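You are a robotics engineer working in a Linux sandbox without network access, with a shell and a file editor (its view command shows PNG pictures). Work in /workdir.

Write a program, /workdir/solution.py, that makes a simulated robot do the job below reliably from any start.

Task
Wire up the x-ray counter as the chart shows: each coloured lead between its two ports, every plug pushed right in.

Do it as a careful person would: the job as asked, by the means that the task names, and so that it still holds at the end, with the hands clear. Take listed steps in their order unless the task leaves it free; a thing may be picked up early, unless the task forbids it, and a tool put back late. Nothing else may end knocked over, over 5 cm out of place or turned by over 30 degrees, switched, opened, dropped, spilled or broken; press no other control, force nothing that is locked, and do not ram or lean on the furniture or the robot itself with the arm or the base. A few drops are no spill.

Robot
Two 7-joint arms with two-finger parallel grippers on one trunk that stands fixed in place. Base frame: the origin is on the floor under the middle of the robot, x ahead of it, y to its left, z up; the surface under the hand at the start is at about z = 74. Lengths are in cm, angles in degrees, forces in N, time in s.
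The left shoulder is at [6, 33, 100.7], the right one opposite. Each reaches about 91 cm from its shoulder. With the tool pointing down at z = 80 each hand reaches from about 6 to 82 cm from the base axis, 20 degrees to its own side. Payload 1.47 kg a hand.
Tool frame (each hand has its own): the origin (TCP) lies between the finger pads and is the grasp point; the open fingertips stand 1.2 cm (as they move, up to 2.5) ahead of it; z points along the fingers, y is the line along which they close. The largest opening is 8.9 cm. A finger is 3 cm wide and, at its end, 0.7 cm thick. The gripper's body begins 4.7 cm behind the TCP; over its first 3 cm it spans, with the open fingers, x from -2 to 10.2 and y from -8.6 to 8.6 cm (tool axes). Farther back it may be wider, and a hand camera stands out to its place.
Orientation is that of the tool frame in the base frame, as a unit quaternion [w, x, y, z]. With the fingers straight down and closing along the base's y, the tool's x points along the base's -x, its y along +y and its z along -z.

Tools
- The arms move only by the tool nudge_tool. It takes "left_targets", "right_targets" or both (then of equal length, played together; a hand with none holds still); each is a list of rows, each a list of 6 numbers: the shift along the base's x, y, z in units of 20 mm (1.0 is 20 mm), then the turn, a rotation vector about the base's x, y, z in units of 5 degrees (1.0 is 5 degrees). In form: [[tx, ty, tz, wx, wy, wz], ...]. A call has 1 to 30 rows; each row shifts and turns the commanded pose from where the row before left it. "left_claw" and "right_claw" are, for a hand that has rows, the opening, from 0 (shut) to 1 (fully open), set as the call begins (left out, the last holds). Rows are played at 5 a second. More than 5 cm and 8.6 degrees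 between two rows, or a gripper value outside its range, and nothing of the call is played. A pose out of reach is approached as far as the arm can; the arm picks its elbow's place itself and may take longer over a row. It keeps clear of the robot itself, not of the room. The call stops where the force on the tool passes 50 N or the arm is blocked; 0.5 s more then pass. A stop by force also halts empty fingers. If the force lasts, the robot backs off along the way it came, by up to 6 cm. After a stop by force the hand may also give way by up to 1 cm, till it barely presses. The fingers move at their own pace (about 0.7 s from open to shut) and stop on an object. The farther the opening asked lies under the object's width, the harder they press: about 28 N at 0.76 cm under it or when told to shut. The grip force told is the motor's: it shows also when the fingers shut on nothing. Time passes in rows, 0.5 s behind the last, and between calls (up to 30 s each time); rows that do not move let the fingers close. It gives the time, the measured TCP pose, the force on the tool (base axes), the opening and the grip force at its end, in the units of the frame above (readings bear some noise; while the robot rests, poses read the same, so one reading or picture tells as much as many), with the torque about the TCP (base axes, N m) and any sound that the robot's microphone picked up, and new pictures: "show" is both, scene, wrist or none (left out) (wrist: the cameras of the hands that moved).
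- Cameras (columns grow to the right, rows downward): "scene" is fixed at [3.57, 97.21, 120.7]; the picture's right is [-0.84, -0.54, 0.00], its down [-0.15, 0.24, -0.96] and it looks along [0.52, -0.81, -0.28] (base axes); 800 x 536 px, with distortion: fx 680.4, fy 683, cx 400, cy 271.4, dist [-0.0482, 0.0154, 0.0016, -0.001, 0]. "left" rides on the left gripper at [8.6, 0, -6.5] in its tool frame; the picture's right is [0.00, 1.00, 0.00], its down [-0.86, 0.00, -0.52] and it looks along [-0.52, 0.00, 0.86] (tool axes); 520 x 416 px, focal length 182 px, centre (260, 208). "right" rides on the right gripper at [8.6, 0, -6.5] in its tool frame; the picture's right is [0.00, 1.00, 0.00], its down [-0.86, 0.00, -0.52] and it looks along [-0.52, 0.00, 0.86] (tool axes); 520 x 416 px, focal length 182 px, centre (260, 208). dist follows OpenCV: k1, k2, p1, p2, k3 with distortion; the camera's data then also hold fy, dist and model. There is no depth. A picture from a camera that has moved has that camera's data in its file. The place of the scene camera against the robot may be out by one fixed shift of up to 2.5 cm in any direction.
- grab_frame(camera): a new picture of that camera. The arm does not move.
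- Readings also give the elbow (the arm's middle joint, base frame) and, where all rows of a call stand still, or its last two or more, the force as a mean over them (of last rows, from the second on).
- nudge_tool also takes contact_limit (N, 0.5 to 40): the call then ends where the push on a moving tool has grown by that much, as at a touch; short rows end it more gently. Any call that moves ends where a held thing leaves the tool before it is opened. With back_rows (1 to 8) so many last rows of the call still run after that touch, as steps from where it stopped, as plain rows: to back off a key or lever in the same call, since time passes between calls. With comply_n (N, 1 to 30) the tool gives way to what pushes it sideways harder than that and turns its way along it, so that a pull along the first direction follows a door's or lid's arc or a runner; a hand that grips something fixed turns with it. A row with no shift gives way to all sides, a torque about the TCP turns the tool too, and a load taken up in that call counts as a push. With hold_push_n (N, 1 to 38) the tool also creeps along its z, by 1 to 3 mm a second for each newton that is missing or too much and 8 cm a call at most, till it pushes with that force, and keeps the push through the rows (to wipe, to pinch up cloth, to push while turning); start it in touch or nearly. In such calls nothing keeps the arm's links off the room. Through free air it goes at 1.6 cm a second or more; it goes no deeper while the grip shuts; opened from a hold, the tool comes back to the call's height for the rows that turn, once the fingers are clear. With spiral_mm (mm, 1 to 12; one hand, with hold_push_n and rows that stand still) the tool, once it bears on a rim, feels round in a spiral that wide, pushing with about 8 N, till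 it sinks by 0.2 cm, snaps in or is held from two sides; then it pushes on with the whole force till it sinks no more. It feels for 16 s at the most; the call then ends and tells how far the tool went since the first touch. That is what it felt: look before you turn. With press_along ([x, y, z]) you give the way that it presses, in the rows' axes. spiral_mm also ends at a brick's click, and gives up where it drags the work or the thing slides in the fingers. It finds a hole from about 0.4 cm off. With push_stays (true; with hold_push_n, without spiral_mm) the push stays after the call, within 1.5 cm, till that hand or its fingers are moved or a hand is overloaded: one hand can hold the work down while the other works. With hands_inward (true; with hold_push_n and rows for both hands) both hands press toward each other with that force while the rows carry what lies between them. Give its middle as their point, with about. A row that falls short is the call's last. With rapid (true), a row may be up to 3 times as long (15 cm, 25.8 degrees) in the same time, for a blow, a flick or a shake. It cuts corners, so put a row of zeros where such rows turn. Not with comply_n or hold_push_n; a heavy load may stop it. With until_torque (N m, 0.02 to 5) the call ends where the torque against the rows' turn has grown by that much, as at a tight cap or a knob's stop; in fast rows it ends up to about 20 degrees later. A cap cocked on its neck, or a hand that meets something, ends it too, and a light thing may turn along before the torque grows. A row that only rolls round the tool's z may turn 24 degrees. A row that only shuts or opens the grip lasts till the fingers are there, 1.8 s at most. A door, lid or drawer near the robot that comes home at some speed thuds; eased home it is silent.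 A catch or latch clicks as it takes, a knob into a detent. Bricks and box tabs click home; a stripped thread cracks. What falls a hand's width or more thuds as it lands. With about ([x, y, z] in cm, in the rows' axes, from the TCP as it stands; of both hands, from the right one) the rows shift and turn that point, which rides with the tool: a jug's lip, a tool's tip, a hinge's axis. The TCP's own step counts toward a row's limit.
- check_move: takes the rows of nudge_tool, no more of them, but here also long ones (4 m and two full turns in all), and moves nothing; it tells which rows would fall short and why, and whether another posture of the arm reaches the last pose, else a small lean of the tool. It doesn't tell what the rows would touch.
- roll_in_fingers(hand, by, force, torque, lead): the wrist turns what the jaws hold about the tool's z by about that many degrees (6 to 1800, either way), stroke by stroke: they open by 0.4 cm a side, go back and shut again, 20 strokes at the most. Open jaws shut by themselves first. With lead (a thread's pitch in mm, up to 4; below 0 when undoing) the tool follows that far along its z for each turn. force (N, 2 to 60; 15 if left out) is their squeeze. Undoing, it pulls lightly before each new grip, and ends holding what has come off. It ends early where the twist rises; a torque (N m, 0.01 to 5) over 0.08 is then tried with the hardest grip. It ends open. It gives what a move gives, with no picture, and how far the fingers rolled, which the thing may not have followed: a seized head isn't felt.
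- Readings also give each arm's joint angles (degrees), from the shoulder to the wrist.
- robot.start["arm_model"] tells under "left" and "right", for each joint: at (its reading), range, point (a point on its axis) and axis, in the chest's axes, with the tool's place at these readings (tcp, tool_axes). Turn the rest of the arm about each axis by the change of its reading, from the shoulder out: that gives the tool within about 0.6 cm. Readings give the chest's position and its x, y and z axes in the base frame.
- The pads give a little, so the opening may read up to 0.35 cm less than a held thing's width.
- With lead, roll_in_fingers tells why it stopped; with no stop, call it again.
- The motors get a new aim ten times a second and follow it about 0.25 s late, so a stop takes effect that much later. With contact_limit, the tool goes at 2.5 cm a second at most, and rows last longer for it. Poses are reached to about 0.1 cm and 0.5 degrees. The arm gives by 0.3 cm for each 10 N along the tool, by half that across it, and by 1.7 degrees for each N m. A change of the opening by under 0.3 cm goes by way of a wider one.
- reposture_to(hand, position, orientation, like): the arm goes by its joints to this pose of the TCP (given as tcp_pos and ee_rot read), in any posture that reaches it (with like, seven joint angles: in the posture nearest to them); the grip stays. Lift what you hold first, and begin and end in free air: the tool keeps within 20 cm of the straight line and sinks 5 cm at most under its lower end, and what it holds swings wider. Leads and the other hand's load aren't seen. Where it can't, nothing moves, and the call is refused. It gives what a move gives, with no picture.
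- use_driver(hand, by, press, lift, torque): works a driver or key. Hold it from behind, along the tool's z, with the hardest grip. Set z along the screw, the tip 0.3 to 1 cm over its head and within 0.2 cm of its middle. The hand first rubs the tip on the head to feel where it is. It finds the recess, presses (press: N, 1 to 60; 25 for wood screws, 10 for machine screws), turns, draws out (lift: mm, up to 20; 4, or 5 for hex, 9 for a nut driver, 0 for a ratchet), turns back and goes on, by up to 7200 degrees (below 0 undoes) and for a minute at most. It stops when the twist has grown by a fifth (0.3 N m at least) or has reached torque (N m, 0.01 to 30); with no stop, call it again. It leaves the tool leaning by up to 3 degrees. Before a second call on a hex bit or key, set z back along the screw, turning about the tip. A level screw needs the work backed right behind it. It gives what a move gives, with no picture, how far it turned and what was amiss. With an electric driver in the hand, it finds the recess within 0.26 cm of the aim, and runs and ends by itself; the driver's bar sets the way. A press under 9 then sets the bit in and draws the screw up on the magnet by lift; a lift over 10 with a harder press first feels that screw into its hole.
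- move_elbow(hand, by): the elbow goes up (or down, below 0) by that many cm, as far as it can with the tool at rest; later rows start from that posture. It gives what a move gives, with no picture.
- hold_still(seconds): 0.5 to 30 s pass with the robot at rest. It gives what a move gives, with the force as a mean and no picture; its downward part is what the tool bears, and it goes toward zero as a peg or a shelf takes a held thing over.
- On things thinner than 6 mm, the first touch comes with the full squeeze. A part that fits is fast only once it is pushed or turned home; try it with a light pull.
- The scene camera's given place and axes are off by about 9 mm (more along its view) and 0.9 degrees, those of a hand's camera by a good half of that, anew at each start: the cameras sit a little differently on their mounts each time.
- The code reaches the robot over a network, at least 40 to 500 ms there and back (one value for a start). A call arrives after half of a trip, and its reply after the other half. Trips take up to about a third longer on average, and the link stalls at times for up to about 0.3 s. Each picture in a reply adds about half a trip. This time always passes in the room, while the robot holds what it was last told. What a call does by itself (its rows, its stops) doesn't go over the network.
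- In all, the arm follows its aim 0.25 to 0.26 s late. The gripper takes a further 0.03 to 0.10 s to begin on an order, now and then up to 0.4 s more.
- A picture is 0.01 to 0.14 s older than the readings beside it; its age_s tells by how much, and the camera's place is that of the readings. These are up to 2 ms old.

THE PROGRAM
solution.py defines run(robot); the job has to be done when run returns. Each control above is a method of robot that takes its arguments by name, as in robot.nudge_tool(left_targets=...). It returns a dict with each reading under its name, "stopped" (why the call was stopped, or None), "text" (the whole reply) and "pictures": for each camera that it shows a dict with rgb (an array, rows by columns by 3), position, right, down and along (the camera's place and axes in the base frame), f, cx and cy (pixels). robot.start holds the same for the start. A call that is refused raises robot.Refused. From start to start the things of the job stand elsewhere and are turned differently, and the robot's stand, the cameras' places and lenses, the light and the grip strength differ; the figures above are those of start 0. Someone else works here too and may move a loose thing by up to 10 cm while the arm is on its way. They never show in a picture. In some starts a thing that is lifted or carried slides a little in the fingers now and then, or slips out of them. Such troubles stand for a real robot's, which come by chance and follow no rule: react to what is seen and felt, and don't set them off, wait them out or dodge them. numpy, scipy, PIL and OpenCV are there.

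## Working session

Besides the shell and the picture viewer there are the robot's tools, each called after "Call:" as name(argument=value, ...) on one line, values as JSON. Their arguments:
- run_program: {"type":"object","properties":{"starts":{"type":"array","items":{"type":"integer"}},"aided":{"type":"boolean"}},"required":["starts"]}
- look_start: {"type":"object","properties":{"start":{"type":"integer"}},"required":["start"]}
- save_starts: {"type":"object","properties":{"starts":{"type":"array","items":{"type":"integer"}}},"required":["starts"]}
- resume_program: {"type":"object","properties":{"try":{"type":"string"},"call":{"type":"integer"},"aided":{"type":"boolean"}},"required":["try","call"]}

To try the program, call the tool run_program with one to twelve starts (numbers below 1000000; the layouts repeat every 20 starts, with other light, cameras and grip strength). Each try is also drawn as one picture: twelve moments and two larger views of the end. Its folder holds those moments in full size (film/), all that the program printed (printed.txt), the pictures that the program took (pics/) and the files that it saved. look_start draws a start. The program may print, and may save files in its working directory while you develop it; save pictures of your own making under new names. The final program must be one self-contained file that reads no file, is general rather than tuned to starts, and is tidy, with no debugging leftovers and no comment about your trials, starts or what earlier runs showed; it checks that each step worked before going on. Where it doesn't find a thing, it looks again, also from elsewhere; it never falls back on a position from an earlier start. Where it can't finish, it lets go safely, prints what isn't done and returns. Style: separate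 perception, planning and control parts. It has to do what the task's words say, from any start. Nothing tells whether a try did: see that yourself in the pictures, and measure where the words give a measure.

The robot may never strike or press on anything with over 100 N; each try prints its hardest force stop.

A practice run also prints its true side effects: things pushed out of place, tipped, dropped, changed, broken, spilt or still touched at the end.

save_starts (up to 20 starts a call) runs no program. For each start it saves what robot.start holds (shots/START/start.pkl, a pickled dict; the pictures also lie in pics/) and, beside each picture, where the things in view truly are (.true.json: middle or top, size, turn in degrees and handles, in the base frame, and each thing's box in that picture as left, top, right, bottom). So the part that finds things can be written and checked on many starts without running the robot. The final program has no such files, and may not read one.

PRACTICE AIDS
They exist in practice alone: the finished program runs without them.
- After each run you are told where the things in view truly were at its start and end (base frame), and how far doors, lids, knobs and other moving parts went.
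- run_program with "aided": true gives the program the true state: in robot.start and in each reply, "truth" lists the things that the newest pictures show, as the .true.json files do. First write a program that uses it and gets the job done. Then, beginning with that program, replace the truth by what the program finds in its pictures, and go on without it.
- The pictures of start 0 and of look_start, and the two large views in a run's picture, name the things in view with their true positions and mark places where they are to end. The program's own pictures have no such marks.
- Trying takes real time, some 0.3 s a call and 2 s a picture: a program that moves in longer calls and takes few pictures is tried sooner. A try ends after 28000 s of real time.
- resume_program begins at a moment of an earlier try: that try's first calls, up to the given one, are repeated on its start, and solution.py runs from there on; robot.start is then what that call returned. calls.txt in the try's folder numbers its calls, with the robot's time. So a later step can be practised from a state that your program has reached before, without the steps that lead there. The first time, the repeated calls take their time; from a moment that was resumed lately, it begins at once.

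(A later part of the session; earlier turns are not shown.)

```bash
cd /workdir; ls runs/008_start3 | head -20; cut -c1-230 runs/008_start3/log.txt | head -210
```

```text
calls.txt
film
film.png
log.txt
pics
printed.txt
solution.py
v002.pkl
v003.pkl
v004.pkl
v005.pkl
v006.pkl
v008.pkl
v009.pkl
v010.pkl
v011.pkl
v012.pkl
v013.pkl
v014.pkl
v019.pkl
    1 t   4.5 l n 9 p[-15.18  44.02  23.23] a[30.   0.1 -0.1] F[ 0.3  0.4 -0.4] w2.57 g0 ey52   
    2 t   8.1 r n 7 p[-10.5   -0.12  21.25] a[-0.2 21.8  0. ] F[ 0.4  0.3 -0.4] w2.47 g0 ey-38  PIC 002 
    3 t  10.8 r n 8 p[-8.05  0.86 13.06] a[ 15.5  39.  -20. ] F[ 0.1  0.  -0.3] w2.47 g0 ey-31  PIC 003 
# calibrate right [ 0.36 -0.24 -0.32  0.07 -0.24  0.07] miss 0.03 [49.64 -6.89 74.61] 0.02
    4 t  14.2 r n12 p[-7.74  0.76 14.44] a[-30.  34.  20.] F[-0. -0. -0.] w2.47 g0 ey-32  PIC 004 
# calibrate right [ 0.24 -0.16 -0.49  0.17 -0.23  0.11] miss 0.03 [49.52 -7.   74.74] -0.01
    5 t  17.2 r n10 p[-4.27 -0.04 20.6 ] a[-0.1  8.3 -0.1] F[-0.5 -0.4  0.1] w2.47 g0 ey-31  PIC 005 
# calibrate right [ 0.24 -0.14 -0.51  0.19 -0.24  0.11] miss 0.02 [49.51 -7.   74.76] -0.02
    6 t  19.3 r n 6 p[-6.68 -8.11 21.13] a[  0.4 -10.3  -0.1] F[-0.4 -0.4 -0.2] w2.47 g0 ey-33  PIC 006 
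# find_loose_plugs red (-9.81,-5.71,0.70) y-90 p0.0 0.87
# find_loose_plugs green (-17.19,-22.23,0.70) y-90 p0.0 0.90
# find_loose_plugs blue (-6.10,22.74,0.70) y90 p0.0 0.87; (-6.10,-16.72,0.70) y-90 p0.0 0.87
# find_loose_plugs yellow (-13.50,-13.72,0.70) y-90 p0.0 0.89; (-13.48,25.78,0.70) y90 p0.0 0.88
    7 t  24.6 r n 7 p[-15.01 -26.15  22.99] a[-30.4   0.1   0.3] F[-0.7 -0.5 -0.2] w2.47 g0 ey-43   
    8 t  28.7 l n11 p[-10.05  13.13  21.  ] a[-0.3 22.1  0.2] F[ 0.1 -0.4  0.2] w2.51 g0 ey35  PIC 008 
    9 t  31.3 l n 8 p[-8.28 11.91 13.14] a[-15.4  38.5  19.8] F[ 0.2 -0.  -0.1] w2.51 g0 ey30  PIC 009 
# calibrate left [ 0.29  0.55  0.28 -0.34 -0.09 -0.22] miss 0.01 [49.52 -7.09 74.68] -0.15
   10 t  34.8 l n12 p[-9.35 12.36 14.58] a[ 29.6  34.3 -19.9] F[-0.  -0.  -0.1] w2.54 g0 ey31  PIC 010 
# calibrate left [ 0.35  0.66  0.15 -0.19 -0.06 -0.25] miss 0.02 [49.44 -7.03 74.78] -0.10
   11 t  37.7 l n10 p[-5.76 13.28 20.58] a[-0.5  8.1 -0.2] F[-0.   0.1  0.2] w2.54 g0 ey32  PIC 011 
# calibrate left [ 0.34  0.66  0.14 -0.19 -0.04 -0.27] miss 0.03 [49.44 -7.03 74.79] -0.06
   12 t  40.0 l n 6 p[-6.81 20.95 21.44] a[ -0.1 -10.2   0.2] F[-0.2 -0.   0.1] w2.54 g0 ey32  PIC 012 
# find_loose_plugs red (-9.81,-5.81,0.70) y-90 p0.0 0.91; (-9.79,37.78,0.70) y90 p0.0 0.89
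# find_loose_plugs green (-17.19,40.27,0.70) y90 p0.0 0.90
# find_loose_plugs blue (-6.09,-16.76,0.70) y-90 p0.0 0.90; (-6.12,22.77,0.70) y91 p0.0 0.85
# find_loose_plugs yellow (-13.50,-13.77,0.70) y-90 p0.0 0.92; (-13.49,25.79,0.70) y90 p0.0 0.89
   13 t  47.0 l n16 p[-12.23  44.81  11.19] a[90.   0.2 -0.2] F[0.1 0.1 0.4] w2.54 g0 ey35  PIC 013 
# find_loose_plugs red (-9.81,37.79,0.70) y90 p0.0 0.94
# plan_grasp open 2.5 sb 2.60 h 2.20 tilt 16.0 bite 0.63 roll 0 cost -2.89
   14 t  50.6 l n 9 p[-9.64 34.9   5.79] a[90.2 15.8 -0. ] F[ 0.1 -0.   0. ] w2.56 g0 ey32  PIC 014 
# fit_plug red flat=False (-9.80,37.83,0.69) y90 p1.5 [0.94 0.94]
# fit_plug red flat=True (-9.80,37.79,0.70) y90 p0.0 [0.94 0.93]
# plan_grasp open 2.5 sb 2.60 h 2.20 tilt 16.0 bite 0.63 roll 0 cost -2.89
   15 t  53.3 l n 4 p[-9.64 35.24  4.34] a[90.2 15.8 -0. ] F[-0.1 -0.1 -0.3] w2.56 g0 ey31   
   16 t  54.6 l n 3 p[-9.79 35.23  4.19] a[89.7 16.2  0.3] F[-0.   0.  -0.3] w2.56 g0 ey32   
   17 t  56.8 l n 7 p[-9.87 35.09  2.84] a[90.3 16.1 -0.4] F[-0.3 -0.1  0.3] w2.54 g0 ey31 {'contact_limit': 4.0}  
   18 t  58.1 l n 2 p[-9.87 35.09  2.87] a[90.3 16.1 -0.4] F[-0.1 -0.   0.7] w1.42 g28 ey32   
   19 t  60.0 l n 6 p[-9.81 35.25  4.87] a[90.4 16.1  0.3] F[-0.2 -0.  -0.3] w1.42 g28 ey32  PIC 019 
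        truth-believed [-0.05  0.07  0.01] tilt 90 believed pitch 0.0
   20 t  62.2 l n 5 p[-9.91 35.28 10.61] a[90.4 16.1  0.3] F[-0.2  0.2 -0. ] w1.42 g28 ey33   
   21 t  65.6 l n13 p[-9.7  51.87  3.  ] a[90.2 16.3 -0. ] F[-0.2 -0.  -0.6] w1.42 g28 ey34   
   22 t  67.3 l n 6 p[-9.76 52.33  2.08] a[89.7 15.8 -0.3] F[ 0.1  0.2 -0.2] w1.42 g28 ey34 {'contact_limit': 3.0}  ['stopped in row 5 (left hand): the force on the tool changed by as much as was asked; the commanded pose now li']
   23 t  68.6 l n 2 p[-9.75 52.33  2.08] a[89.7 15.8 -0.3] F[ 0.1 -0.2  0.1] w2.48 g0 ey34   
   24 t  70.8 l n 7 p[-9.73 52.22 10.52] a[89.7 15.8 -0.3] F[-0.2  0.2  0.5] w2.48 g0 ey34   
   25 t  74.8 l n16 p[-6.39 25.18 21.34] a[-0.1 -9.8  0.1] F[ 0.2 -0.2 -0.1] w2.48 g0 ey33  PIC 025 
# find_loose_plugs red (-10.04,55.03,-0.10) y90 p0.0 0.91; (-10.09,11.38,0.70) y-92 p0.0 0.90
# find_loose_plugs green (-17.18,40.25,0.70) y90 p0.0 0.90
# find_loose_plugs blue (-6.07,-16.80,0.70) y-90 p0.0 0.90; (-6.08,22.73,0.70) y90 p0.0 0.85
# find_loose_plugs yellow (-13.37,-13.79,0.70) y-90 p0.0 0.92; (-13.35,25.80,0.70) y91 p0.0 0.90
===== yellow 1 ANALYSER OUT
   26 t  82.3 l n16 p[-16.12  32.48  11.2 ] a[90.4 -0.3 -0.2] F[-0.5 -0.   0. ] w2.48 g0 ey35  PIC 026 
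# find_loose_plugs yellow (-13.34,25.76,0.70) y90 p0.0 0.94
# plan_grasp open 2.5 sb 2.60 h 2.20 tilt 16.0 bite 0.63 roll 0 cost -2.89
   27 t  86.0 l n 9 p[-13.21  23.29   5.68] a[90.2 16.2  0.1] F[ 0.  -0.4 -0.3] w2.48 g0 ey30  PIC 027 
# fit_plug yellow flat=False (-13.34,25.76,0.75) y90 p0.5 [0.94 0.94]
# fit_plug yellow flat=True (-13.34,25.77,0.70) y90 p0.0 [0.94 0.94]
# plan_grasp open 2.5 sb 2.60 h 2.20 tilt 16.0 bite 0.63 roll 0 cost -2.89
   28 t  88.3 l n 3 p[-13.32  23.3    4.25] a[90.2 15.9 -0. ] F[ 0.5  0.  -0.2] w2.48 g0 ey29   
   29 t  89.7 l n 3 p[-13.29  23.07   4.26] a[90.2 15.9 -0. ] F[ 0.  -0.   0.2] w2.48 g0 ey30   
   30 t  91.8 l n 7 p[-13.4   23.17   3.04] a[89.8 15.9  0. ] F[ 0.1 -0.1 -0.3] w2.48 g0 ey29 {'contact_limit': 4.0}  
   31 t  93.1 l n 2 p[-13.4   23.17   3.06] a[89.7 15.9 -0.1] F[0.4 0.  0.2] w1.36 g28 ey29   
   32 t  94.8 l n 5 p[-13.38  23.2    4.91] a[89.7 16.3  0.2] F[-0.  0.  0.] w1.36 g28 ey30  PIC 032 
        truth-believed [ 0.01 -0.    0.05] tilt 90 believed pitch 0.3
   33 t  96.9 l n 5 p[-13.45  23.23  10.3 ] a[89.7 16.3  0.2] F[-0.4 -0.2  0.2] w1.36 g28 ey31   
   34 t 102.3 l n23 p[-5.67  2.02  7.44] a[ 0.5 15.9  0.1] F[ 0.2 -0.  -0. ] w1.36 g28 ey25  PIC 034 
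        truth-believed [ 0.02 -0.01  0.03] tilt 90 believed pitch -0.1
# refind_port ANALYSER OUT [49.44 -4.89 79.79]
   35 t 103.8 l n 3 p[-4.1   2.13  7.36] a[-0.1 15.9  0.1] F[ 0.2  0.2 -0.2] w1.36 g28 ey25   
   36 t 107.2 l n13 p[-2.55  2.13  7.15] a[-0.5 14.8  0.5] F[-14.5   4.6   3.4] w1.39 g28 ey25 {'hold_push_n': 20}  ['heard: snap']
   37 t 108.8 l n 5 p[-2.56  2.15  7.15] a[-0.5 15.1 -0.1] F[-9.9  3.9  1.3] w1.39 g27 ey25   
   38 t 110.5 l n 5 p[-2.58  2.18  7.2 ] a[-0.5 15.5 -0.3] F[-2.6  0.5 -0.7] w1.39 g28 ey25   
   39 t 111.5 l n 1 p[-2.58  2.18  7.2 ] a[-0.5 15.5 -0.3] F[-2.7  0.5 -0.8] w1.39 g28 ey25  PIC 039 
        truth-believed [-0.04 -0.03  0.08] tilt 94 believed pitch -0.4
   40 t 112.9 l n 2 p[-2.45  2.15  7.3 ] a[-0.5 15.9  0.1] F[-0.7  0.2 -0.2] w2.47 g0 ey25   
   41 t 115.0 l n 7 p[-3.58  2.18 10.3 ] a[-0.5 15.9 -0.1] F[ 0.1 -0.   0. ] w2.47 g0 ey26  PIC 041 
   42 t 118.2 l n11 p[-6.55 18.22 21.15] a[  0.3 -10.    0. ] F[0.3 0.2 0.2] w2.47 g0 ey30  PIC 042 
# find_loose_plugs red (-9.99,55.04,-0.10) y89 p0.0 0.89; (-10.14,11.45,0.70) y-92 p0.0 0.88
# find_loose_plugs green (-17.18,40.26,0.70) y91 p0.0 0.90
# find_loose_plugs blue (-6.07,-16.70,0.70) y-90 p0.0 0.90; (-6.08,22.76,0.70) y90 p0.0 0.86
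# find_loose_plugs yellow (-9.70,-13.01,0.70) y-69 p0.0 0.92
===== blue 1 ANALYSER IN
   43 t 125.1 l n16 p[-8.61 29.38 11.54] a[90.   0.2  0. ] F[-0.2  0.   0. ] w2.47 g0 ey30  PIC 043 
# find_loose_plugs blue (-6.04,22.77,0.70) y90 p0.0 0.94
# plan_grasp open 2.0 sb 2.60 h 2.35 tilt 16.0 bite 0.48 roll -5 cost -2.15
   44 t 128.9 l n 9 p[-6.48 20.01  5.95] a[90.  15.9 -4.9] F[ 0.1 -0.1 -0.2] w1.94 g0 ey31  PIC 044 
# fit_plug blue flat=False (-6.05,22.78,0.71) y90 p0.2 [0.94 0.92]
# fit_plug blue flat=True (-6.05,22.78,0.70) y90 p0.0 [0.94 0.92]
# plan_grasp open 2.0 sb 2.60 h 2.35 tilt 16.0 bite 0.48 roll -5 cost -2.15
   45 t 131.4 l n 4 p[-6.43 20.24  4.23] a[90.  15.9 -4.9] F[-0.  -0.4 -0.1] w1.94 g0 ey31   
   46 t 133.5 l n 7 p[-6.2  20.2   3.14] a[90.  15.9 -4.9] F[-0.   0.3 -0.1] w1.94 g0 ey31 {'contact_limit': 4.0}  
   47 t 134.8 l n 2 p[-6.2  20.2   3.14] a[90.  15.9 -4.9] F[-0.2 -0.2 -0. ] w1.41 g28 ey31   
   48 t 136.5 l n 5 p[-6.41 20.09  5.21] a[90.5 15.9 -5. ] F[-0.  -0.   0.1] w1.41 g28 ey31  PIC 048 
        truth-believed [ 0.05 -0.04  0.03] tilt 90 believed pitch -0.0
   49 t 138.6 l n 5 p[-6.32 20.08 10.55] a[90.4 15.8 -5.2] F[-0.3  0.2 -0.1] w1.41 g28 ey30   
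   50 t 144.6 l n26 p[-5.64  6.27  7.23] a[ 0.1 16.1 -0.1] F[ 0.2  0.1 -0.4] w1.41 g28 ey30  PIC 050 
        truth-believed [ 0.02 -0.04  0.02] tilt 90 believed pitch 0.2
# refind_port ANALYSER IN [49.53 -0.68 79.79]
   51 t 146.3 l n 4 p[-4.24  6.38  7.57] a[ 0.1 16.2 -0.1] F[ 0.3 -0.2  0.1] w1.41 g28 ey30   
   52 t 147.6 l n 3 p[-4.26  6.38  7.49] a[-0.4 15.9  0.3] F[-0.   0.2 -0.1] w1.41 g28 ey30   
   53 t 150.9 l n13 p[-2.57  6.3   7.26] a[-0.6 14.5  0.9] F[-14.1   4.4   3. ] w1.41 g28 ey30 {'hold_push_n': 20}  ['heard: snap']
   54 t 152.7 l n 5 p[-2.59  6.33  7.28] a[-0.6 15.2  0.5] F[-8.3  2.   0.7] w1.41 g28 ey30   
   55 t 154.4 l n 5 p[-2.6   6.33  7.28] a[-0.5 15.4  0.4] F[-5.3  1.7  0.9] w1.41 g28 ey30   
   56 t 156.1 l n 5 p[-2.59  6.32  7.44] a[-0.5 15.9  0.4] F[-0.6  0.4 -1.2] w1.36 g27 ey30   
   57 t 157.0 l n 1 p[-2.59  6.32  7.45] a[-0.5 15.9  0.4] F[-0.8  0.4 -1.7] w1.36 g28 ey30  PIC 057 
        truth-believed [-0.02  0.    0.  ] tilt 91 believed pitch -0.1
   58 t 158.5 l n 2 p[-2.61  6.37  7.52] a[-0.5 15.9  0.4] F[-0.1  0.  -0.3] w2.56 g0 ey30   
   59 t 160.6 l n 7 p[-3.63  6.41 10.41] a[-0.5 15.9  0.4] F[-0.2  0.3 -0.1] w2.56 g0 ey30  PIC 059 
   60 t 163.1 l n 8 p[-6.85 18.   21.38] a[  0.4 -10.1  -0.2] F[-0.4  0.3  0.6] w2.56 g0 ey30  PIC 060 
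# find_loose_plugs red (-10.05,55.04,-0.10) y89 p0.0 0.89; (-10.22,11.42,0.70) y-92 p0.0 0.89
# find_loose_plugs green (-17.25,40.27,0.70) y90 p0.0 0.90
# find_loose_plugs blue (-6.10,-16.36,0.70) y-87 p0.0 0.89
# find_loose_plugs yellow (-9.75,-13.04,0.70) y-69 p0.0 0.92
===== green -1 AMPLIFIER IN
   61 t 168.2 l n 9 p[-14.79  43.84  22.8 ] a[29.8 -0.   0.4] F[-0.2  0.6 -0.2] w2.56 g0 ey25   
   62 t 171.3 r n12 p[-19.74 -29.    11.22] a[-89.9  -0.1  -0.1] F[ 0.3 -0.1 -0.2] w2.47 g0 ey-35  PIC 062 
# find_loose_plugs green (-17.18,-22.33,0.70) y-90 p0.0 0.92
# plan_grasp open 2.5 sb 2.60 h 2.20 tilt 16.0 bite 0.63 roll 0 cost -2.89
   63 t 175.1 r n 9 p[-17.2  -19.71   5.85] a[-90.1  16.1   0.2] F[ 0.4  0.1 -0.3] w2.47 g0 ey-32  PIC 063 
# fit_plug green flat=False (-17.18,-22.33,0.69) y-90 p0.7 [0.92 0.93]
# fit_plug green flat=True (-17.18,-22.32,0.70) y-90 p0.0 [0.92 0.92]
# plan_grasp open 2.5 sb 2.60 h 2.20 tilt 16.0 bite 0.63 roll 0 cost -2.89
   64 t 177.5 r n 4 p[-17.26 -19.71   4.26] a[-90.1  16.1   0.2] F[ 0.6  0.1 -0. ] w2.47 g0 ey-32   
   65 t 179.7 r n 7 p[-17.07 -19.69   2.87] a[-90.1  15.8  -0.3] F[-0.1 -0.2  0.9] w2.47 g0 ey-32 {'contact_limit': 4.0}  ['stopped in row 7 (right hand): the force on the tool changed by as much as was asked; the commanded pose n
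   66 t 181.1 r n 2 p[-17.07 -19.69   2.88] a[-90.1  15.8  -0.3] F[-0.4 -0.1  0.3] w1.40 g28 ey-31   
   67 t 182.9 r n 6 p[-17.19 -19.68   4.77] a[-90.1  16.2   0.1] F[-0.2 -0.2  0.2] w1.40 g28 ey-32  PIC 067 
        truth-believed [-0.01  0.01  0.14] tilt 92 believed pitch 0.4
   68 t 185.1 r n 5 p[-17.04 -19.55  10.62] a[-90.1  16.2   0.1] F[-0.4  0.2  0. ] w1.40 g28 ey-34   
   69 t 190.5 r n23 p[-5.61 -2.28  7.02] a[ 0.2 15.7 -0.1] F[-0.  -0.1 -0.2] w1.40 g28 ey-29  PIC 069 
        truth-believed [-0.02 -0.03  0.1 ] tilt 92 believed pitch -0.0
# refind_port AMPLIFIER IN [49.52 -9.16 79.76]
   70 t 192.0 r n 3 p[-4.47 -2.21  7.23] a[ 0.2 15.7 -0.1] F[ 0.1 -0.2 -0.3] w1.40 g28 ey-29   
   71 t 193.3 r n 3 p[-4.2  -2.13  7.26] a[-0.4 15.7 -0.1] F[ 0.1  0.  -0.1] w1.40 g28 ey-29   
   72 t 196.6 r n13 p[-2.51 -2.12  7.11] a[-0.1 14.6 -0.6] F[-14.2  -2.3   4.5] w1.40 g28 ey-28 {'hold_push_n': 20}  ['heard: snap']
   73 t 198.3 r n 5 p[-2.51 -2.14  7.1 ] a[-0.2 14.9 -0.1] F[-7.2  0.4  0.2] w1.40 g28 ey-29   
   74 t 200.0 r n 5 p[-2.52 -2.13  7.12] a[-0.5 15.2 -0.1] F[-1.5 -0.5 -3.5] w1.40 g28 ey-29   
   75 t 200.9 r n 1 p[-2.52 -2.13  7.13] a[-0.5 15.2 -0.1] F[-2.5 -0.8 -4. ] w1.40 g28 ey-29  PIC 075 
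        truth-believed [-0.11  0.05  0.1 ] tilt 90 believed pitch -0.6
   76 t 203.2 r n 2 p[-2.52 -2.13  7.13] a[-0.5 15.1  0.1] F[-0.2 -0.2 -0.3] w2.50 g0 ey-29   
   77 t 205.3 r n 7 p[-3.46 -2.06 10.18] a[-0.5 15.5  0.4] F[-0.   0.3 -0. ] w2.50 g0 ey-30  PIC 077 
   78 t 207.7 r n 7 p[-6.74 -0.25 21.37] a[  0.2 -10.   -0.2] F[-0.6  0.   0.4] w2.50 g0 ey-30  PIC 078 
# find_loose_plugs red (-10.18,11.48,0.70) y-93 p0.0 0.85
# find_loose_plugs blue (-6.06,-16.36,0.70) y-88 p0.0 0.88
# find_loose_plugs yellow (-9.14,-12.92,0.70) y-57 p0.0 0.90
===== blue -1 AMPLIFIER OUT
   79 t 213.6 r n16 p[ -8.31 -23.11  11.1 ] a[-87.6   0.2   0.1] F[ 0.3 -0.2  0. ] w2.50 g0 ey-33  PIC 079 
# find_loose_plugs blue (-6.04,-16.44,0.70) y-87 p0.0 0.92
# plan_grasp open 2.0 sb 2.60 h 2.29 tilt 16.0 bite 0.54 roll 3 cost -2.37
   80 t 217.4 r n 9 p[ -6.38 -13.98   5.89] a[-87.5  15.9   3. ] F[-0.  -0.1 -0.1] w1.98 g0 ey-31  PIC 080 
# fit_plug blue flat=False (-6.07,-16.44,0.67) y-88 p0.5 [0.92 0.93]
# fit_plug blue flat=True (-6.07,-16.42,0.70) y-88 p0.0 [0.92 0.92]
# plan_grasp open 2.0 sb 2.60 h 2.29 tilt 16.0 bite 0.54 roll 3 cost -2.37
   81 t 220.0 r n 4 p[ -6.31 -13.92   4.37] a[-87.5  15.9   3. ] F[0.3 0.4 0. ] w1.98 g0 ey-30   
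   82 t 222.1 r n 7 p[ -6.41 -13.7    2.94] a[-88.1  15.9   3.1] F[-0.  -0.5  0.8] w1.98 g0 ey-30 {'contact_limit': 4.0}  ['stopped in row 7 (right hand): the force on the tool changed by as much as was asked; the commanded pose n
   83 t 223.4 r n 2 p[ -6.38 -13.69   2.94] a[-88.1  15.9   3.2] F[-0.4 -0.2 -0.1] w1.40 g28 ey-30   
   84 t 225.3 r n 6 p[ -6.37 -13.8    4.92] a[-87.5  16.2   2.8] F[-0.2 -0.1 -0.2] w1.40 g28 ey-31  PIC 084 
        truth-believed [-0.   -0.05  0.06] tilt 90 believed pitch 0.2
   85 t 227.5 r n 5 p[ -6.3  -13.7   10.59] a[-87.5  16.1   2.8] F[-0.5  0.2 -0.1] w1.40 g28 ey-31   
   86 t 232.9 r n23 p[-5.99 -6.62  7.16] a[ 0.  16.1  0.1] F[-0.1  0.   0.1] w1.40 g28 ey-31  PIC 086 
        truth-believed [0.03 0.03 0.02] tilt 89 believed pitch 0.2
# refind_port AMPLIFIER OUT [ 49.56 -13.35  79.76]
   87 t 234.6 r n 4 p[-4.36 -6.25  7.26] a[ 0.1 15.7 -0.2] F[ 0.2 -0.4  0.2] w1.40 g28 ey-30   
   88 t 235.9 r n 3 p[-4.3  -6.36  7.26] a[-0.3 16.1  0. ] F[-0.1 -0.2 -0.2] w1.40 g28 ey-30   
   89 t 239.2 r n13 p[-2.77 -6.36  7.07] a[ 0.1 14.7 -0.4] F[-14.6  -1.5   5. ] w1.40 g28 ey-30 {'hold_push_n': 20}  ['heard: snap']
   90 t 240.9 r n 5 p[-2.79 -6.37  7.06] a[-0.1 15.3  0.1] F[-5.8  1.6 -0.3] w1.40 g28 ey-30   
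   91 t 242.6 r n 5 p[-2.8  -6.37  7.21] a[-0.3 15.7  0.2] F[-0.1  1.2 -2.6] w1.40 g28 ey-30   
   92 t 243.5 r n 1 p[-2.8  -6.37  7.21] a[-0.3 15.7  0.2] F[-0.1  0.2 -2.6] w1.40 g28 ey-30  PIC 092 
        truth-believed [0.01 0.06 0.08] tilt 90 believed pitch -0.2
   93 t 245.0 r n 2 p[-2.79 -6.39  7.33] a[-0.3 15.7  0.2] F[ 0.   0.2 -0.4] w2.49 g0 ey-30   
   94 t 247.1 r n 7 p[-3.69 -6.38 10.24] a[-0.3 15.7  0.2] F[-0.1 -0.3  0. ] w2.49 g0 ey-31  PIC 094 
   95 t 249.4 r n 7 p[-6.53 -0.05 21.  ] a[-0.1 -9.8  0.1] F[-0.4  0.1  0.3] w2.49 g0 ey-30  PIC 095 
# find_loose_plugs red (-10.20,11.47,0.70) y-92 p0.0 0.85
# find_loose_plugs yellow (-9.22,-12.94,0.70) y-57 p0.0 0.90
===== yellow -1 COUNTER IN
   96 t 253.9 r n11 p[ -7.8  -20.06  11.38] a[-57.2   0.1  -0.2] F[-0.1 -0.2 -0.1] w2.49 g0 ey-33  PIC 096 
# find_loose_plugs yellow (-9.18,-12.95,0.70) y-57 p0.0 0.93
# plan_grasp open 2.5 sb 2.60 h 2.20 tilt 16.0 bite 0.63 roll 0 cost -2.89
   97 t 257.9 r n 9 p[-10.63 -10.72   5.85] a[-56.6  15.9  -0. ] F[ 0.2  0.1 -0.1] w2.49 g0 ey-31  PIC 097 
# fit_plug yellow flat=False (-9.19,-12.96,0.70) y-57 p0.8 [0.93 0.93]
# fit_plug yellow flat=True (-9.20,-12.94,0.70) y-57 p0.0 [0.93 0.93]
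# plan_grasp open 2.5 sb 2.60 h 2.20 tilt 16.0 bite 0.63 roll 0 cost -2.89
   98 t 260.3 r n 4 p[-10.59 -10.77   4.13] a[-57.1  15.9  -0.1] F[-0.4  0.   0. ] w2.49 g0 ey-30   
   99 t 262.4 r n 7 p[-10.71 -10.77   3.03] a[-56.8  15.9   0.3] F[-0.1  0.   0.4] w2.49 g0 ey-30 {'contact_limit': 4.0}  
  100 t 263.8 r n 2 p[-10.72 -10.77   3.03] a[-56.8  15.9   0.3] F[ 0.1 -0.1 -0.1] w1.33 g28 ey-30   
  101 t 265.5 r n 5 p[-10.75 -10.9    4.83] a[-56.8  15.9  -0.2] F[-0.   0.   0.1] w1.33 g28 ey-31  PIC 101 
        truth-believed [ 0.06 -0.04  0.04] tilt 90 believed pitch -0.0
  102 t 267.6 r n 5 p[-10.76 -10.86  10.43] a[-56.8  15.9  -0.2] F[-0.1 -0.4  0.1] w1.33 g28 ey-31   
  103 t 271.8 r n17 p[ -5.73 -10.53   7.56] a[-0.2 16.1  0.1] F[-0.2  0.2 -0.3] w1.33 g28 ey-31  PIC 103 
        truth-believed [0.01 0.02 0.01] tilt 90 believed pitch 0.2
!! refind_port HITCH COUNTER IN is not where it was
  104 t 273.3 r n 2 p[ -5.73 -10.53   7.57] a[-0.2 16.1  0.1] F[-0.3 -0.  -0.2] w2.47 g0 ey-31   
  105 t 274.9 r n 4 p[ -5.61 -10.56  10.41] a[-0.2 16.1  0.1] F[-0.1  0.2  0.4] w2.47 g0 ey-32   
  106 t 277.1 r n 7 p[-6.75 -0.09 21.11] a[  0.3 -10.    0. ] F[-0.4  0.2  0.6] w2.47 g0 ey-30  PIC 106 
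# find_loose_plugs red (-10.23,11.46,0.70) y-93 p0.0 0.85
# find_loose_plugs yellow (-8.87,-19.99,0.70) y-69 p0.0 0.91
===== yellow -1 COUNTER IN
  107 t 281.8 r n13 p[ -8.52 -27.16  10.91] a[-69.6  -0.3   0.2] F[ 0.  -0.4  0.1] w2.47 g0 ey-33  PIC 107 
# find_loose_plugs yellow (-8.84,-20.02,0.70) y-69 p0.0 0.94
# plan_grasp open 2.5 sb 2.60 h 2.20 tilt 16.0 bite 0.63 roll 0 cost -2.89
  108 t 285.7 r n 9 p[-10.04 -17.64   6.17] a[-69.  16.   0.] F[ 0.3  0.2 -0.1] w2.47 g0 ey-31  PIC 108 
# fit_plug yellow flat=False (-8.83,-20.04,0.74) y-69 p2.4 [0.94 0.93]
# fit_plug yellow flat=True (-8.83,-20.02,0.70) y-69 p0.0 [0.94 0.94]
# plan_grasp open 2.5 sb 2.60 h 2.20 tilt 16.0 bite 0.63 roll 0 cost -2.89
  109 t 288.2 r n 4 p[ -9.67 -17.49   4.24] a[-69.  16.   0.] F[-0.1  0.1 -0.3] w2.47 g0 ey-31   
  110 t 289.5 r n 3 p[ -9.79 -17.58   4.15] a[-69.1  16.   -0.1] F[0. 0. 0.] w2.47 g0 ey-31   
  111 t 291.6 r n 7 p[ -9.75 -17.76   2.94] a[-69.1  16.    0. ] F[-0.  -0.1 -0. ] w2.47 g0 ey-31 {'contact_limit': 4.0}  
  112 t 292.9 r n 2 p[ -9.76 -17.76   2.94] a[-69.   16.   -0.2] F[ 0.  -0.1  0.2] w1.35 g28 ey-31   
  113 t 294.7 r n 5 p[ -9.79 -17.45   4.85] a[-69.   16.   -0.2] F[-0.1 -0.  -0.3] w1.35 g27 ey-31  PIC 113 
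        truth-believed [-0.    0.02  0.03] tilt 90 believed pitch -0.0
  114 t 296.8 r n 5 p[ -9.76 -17.53  10.44] a[-69.   16.   -0.2] F[-0.2 -0.3 -0.3] w1.35 g28 ey-31   
  115 t 301.4 r n19 p[ -5.43 -10.64   7.14] a[-0.2 16.3  0.4] F[ 0.1  0.1 -0.5] w1.35 g28 ey-31  PIC 115 
```

View /workdir/runs/008_start3/film.png

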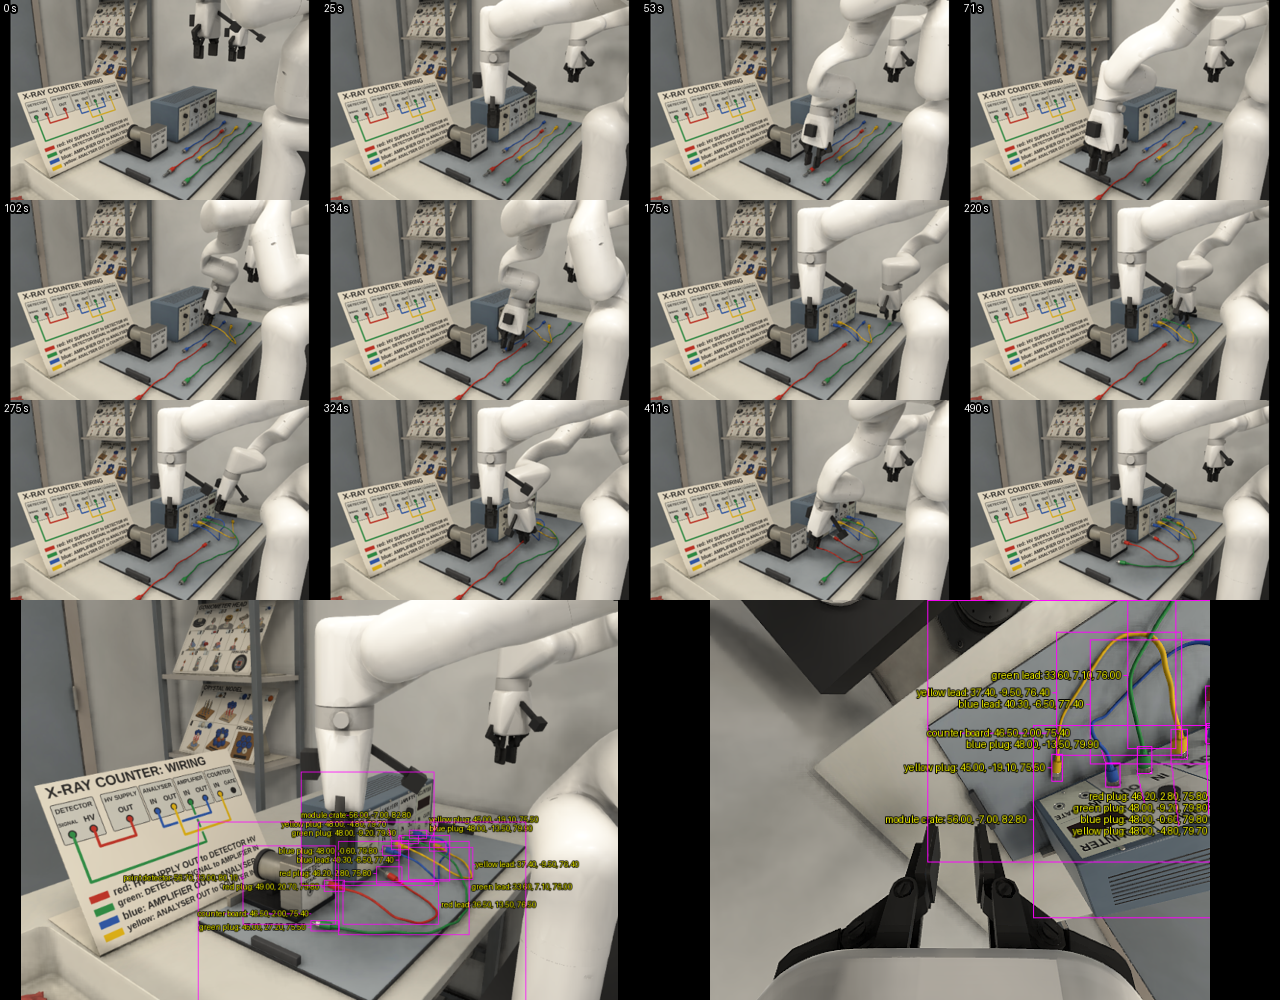

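```bash
cd /workdir; wc -l src/*.py dev/*; cat src/a_geometry.py
```

```text
  210 src/a_geometry.py
  222 src/b_sockets.py
  205 src/c_plugs.py
  223 src/d_plan.py
  293 src/e_control.py
   52 dev/base.py
    2 dev/build.sh
   28 dev/e1.py
   46 dev/e2.py
   20 dev/e3.py
   24 dev/e4.py
   48 dev/e5.py
   32 dev/e6.py
   29 dev/kin.py
    8 dev/sheet.py
   58 dev/tail.py
   30 dev/x1.py
 1530 total
"""Wires up the x-ray counter: each coloured lead between the two ports that the chart joins.

Lengths are in cm, angles in degrees, forces in N. The file has four parts: the sizes of the
equipment and some geometry, perception, planning, and control.
"""
import functools
import itertools
from dataclasses import dataclass, field, replace

import cv2
import numpy as np
from scipy import ndimage
from scipy.optimize import least_squares
from scipy.spatial import ConvexHull
from scipy.spatial.transform import Rotation

# ----------------------------------------------------------------------------------------------
# Equipment and geometry
# ----------------------------------------------------------------------------------------------

HANDS = ("left", "right")
COLOURS = ("red", "green", "blue", "yellow")

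TABLE_Z = 74.0
BOARD_THICKNESS = 0.8

# Each unit has a frame at the middle of its front panel's foot: x into the panel, y to the left.
# The ports are listed from left to right, as on the chart, with their unit and their y.
PORTS = {
    "DETECTOR SIGNAL": ("detector", 2.3),
    "DETECTOR HV": ("detector", -2.3),
    "HV SUPPLY OUT": ("crate", 12.75),
    "ANALYSER IN": ("crate", 6.35),
    "ANALYSER OUT": ("crate", 2.15),
    "AMPLIFIER IN": ("crate", -2.15),
    "AMPLIFIER OUT": ("crate", -6.35),
    "COUNTER IN": ("crate", -10.65),
    "COUNTER GATE": ("crate", -14.85),
}
PORT_HEIGHT = 5.0
BOARD_X, BOARD_Y = (-21.5, 15.5), (-28.0, 46.0)  # in the crate's frame

# A plug has its origin on its axis at the shoulder, which meets the panel when it is right in.
PLUG_RADIUS = 0.7
COLLAR_END, BARREL_END, BOOT_END = 0.8, 2.8, 4.0  # distances behind the shoulder
BOOT_RADII = (0.4, 0.28)
CABLE_RADIUS = 0.225
PIN_LENGTH = {"red": 3.0, "green": 1.0, "blue": 1.0, "yellow": 1.0}

UP = np.array([0.0, 0.0, 1.0])


def turn(axis, angle):
    return Rotation.from_euler(axis, angle, degrees=True).as_matrix()


def wrap(angle):
    return (angle + 180.0) % 360.0 - 180.0


def unit(vector):
    return vector / np.linalg.norm(vector, axis=-1, keepdims=True)


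def bearing(vector):
    return float(np.degrees(np.arctan2(vector[1], vector[0])))


def attitude(yaw, pitch=0.0, roll=0.0):
    """Axes of a thing whose x points along `yaw`, nose up by `pitch`, rolled about the level."""
    return turn("z", yaw) @ turn("x", roll) @ turn("y", -pitch)


def tool_attitude(yaw, tilt=0.0, roll=0.0):
    """Fingers down and leaning toward `yaw` by `tilt`, with the hand camera behind them."""
    return attitude(yaw, tilt, roll) @ np.diag([-1.0, 1.0, -1.0])


@dataclass(frozen=True)
class Pose:
    """A frame: its origin and its axes (as columns) in the frame that holds it."""
    p: np.ndarray
    R: np.ndarray

    def to_outer(self, points):
        return np.asarray(points, float) @ self.R.T + self.p

    def to_local(self, points):
        return (np.asarray(points, float) - self.p) @ self.R

    def __matmul__(self, other):
        return Pose(self.to_outer(other.p), self.R @ other.R)

    def inverse(self):
        return Pose(-self.p @ self.R, self.R.T)

    def shifted(self, shift):
        return Pose(self.p + shift, self.R)

    @property
    def axis(self):
        return self.R[:, 0]

    @property
    def yaw(self):
        return bearing(self.axis)

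    @property
    def pitch(self):
        return float(np.degrees(np.arcsin(np.clip(self.axis[2], -1.0, 1.0))))


def level_pose(x, y, z, yaw):
    return Pose(np.array([x, y, z], float), turn("z", yaw))


def port_in_unit(port):
    return np.array([0.0, PORTS[port][1], PORT_HEIGHT])


def ports_of(name):
    return [port for port, (owner, _) in PORTS.items() if owner == name]


@dataclass
class Rig:
    """Where the crate and the detector stand."""
    units: dict

    @property
    def crate(self):
        return self.units["crate"]

    @property
    def board_z(self):
        return self.crate.p[2]

    def port(self, port):
        """The pose of a plug that is right in this port."""
        owner = self.units[PORTS[port][0]]
        return Pose(owner.to_outer(port_in_unit(port)), owner.R)

    def floor_z(self, point):
        x, y, _ = self.crate.to_local(point)
        on_board = BOARD_X[0] < x < BOARD_X[1] and BOARD_Y[0] < y < BOARD_Y[1]
        return self.board_z - (0.0 if on_board else BOARD_THICKNESS)


FINGER_TIP, FINGER_HALF_WIDTH, FINGER_THICKNESS = 2.5, 1.55, 0.7
FULL_OPENING = 8.87


def corners(xs, ys, zs):
    return np.array(list(itertools.product(xs, ys, zs)), float)


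def finger_parts(opening):
    """Convex pieces of the two fingers in the tool's frame, each given by its corners."""
    inner = opening / 2
    knuckle = min(5.15 + inner, 8.6)
    tip = FINGER_TIP - 1.3 * max(0.0, (opening - 3.0) / (FULL_OPENING - 3.0)) ** 2
    width = (-FINGER_HALF_WIDTH, FINGER_HALF_WIDTH)
    one = [corners(width, (inner, inner + FINGER_THICKNESS), (tip - 4.0, tip)),
           corners(width, (inner + FINGER_THICKNESS, inner + 1.3), (tip - 4.0, tip - 1.2)),
           np.vstack([corners((-0.9, 0.9), (inner + 0.5, inner + 2.4), (tip - 2.8,)),
                      corners((-0.9, 0.9), (1.0, knuckle), (-4.7,))])]
    return one + [part * [1, -1, 1] for part in one]


def body_parts():
    """Convex pieces of the gripper's body, its camera and the wrist, in the tool's frame."""
    ring = np.radians(np.arange(0, 360, 30))
    wrist = np.array([(6.0 * np.cos(a), 6.0 * np.sin(a), z) for a in ring for z in (-15.0, -24.0)])
    camera = [(x, y, z) for x, z in ((9.9, -6.7), (11.1, -8.7), (8.6, -10.2), (7.5, -8.2))
              for y in (-1.4, 1.4)]
    return [corners((-2.3, 2.3), (-5.1, 5.1), (-4.7, -8.0)),
            np.vstack([corners((-2.3, 2.3), (-5.1, 5.1), (-8.0,)),
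                       corners((-3.4, 3.4), (-5.1, 5.1), (-14.0,))]),
            corners((-5.5, -3.3), (-1.7, 1.7), (-8.1, -11.8)), np.array(camera), wrist]


@dataclass(frozen=True)
class Grip:
    """How a plug sits in the fingers: the TCP's place behind its shoulder and over its axis."""
    setback: float
    height: float
    tilt: float

    @classmethod
    def between(cls, tool, plug):
        """The grip that results when the fingers shut on the plug and bring it to their middle."""
        x, _, z = tool.to_local(plug.p)
        along = plug.axis @ tool.R
        tilt = np.arctan2(along[2], -along[0])
        return cls(float(z * np.sin(tilt) - x * np.cos(tilt)), float(z * np.cos(tilt) + x * np.sin(tilt)),
                   float(np.degrees(tilt)))

    @property
    def tool_in_plug(self):
        return Pose(np.array([-self.setback, 0.0, self.height]), tool_attitude(0.0, self.tilt))

    @property
    def plug_in_tool(self):
        return self.tool_in_plug.inverse()

    @property
    def bite(self):
        """How far the fingers' lowest corner reaches past the plug's axis."""
        tilt = np.radians(self.tilt)
        return FINGER_TIP * np.cos(tilt) + FINGER_HALF_WIDTH * abs(np.sin(tilt)) - self.height
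```

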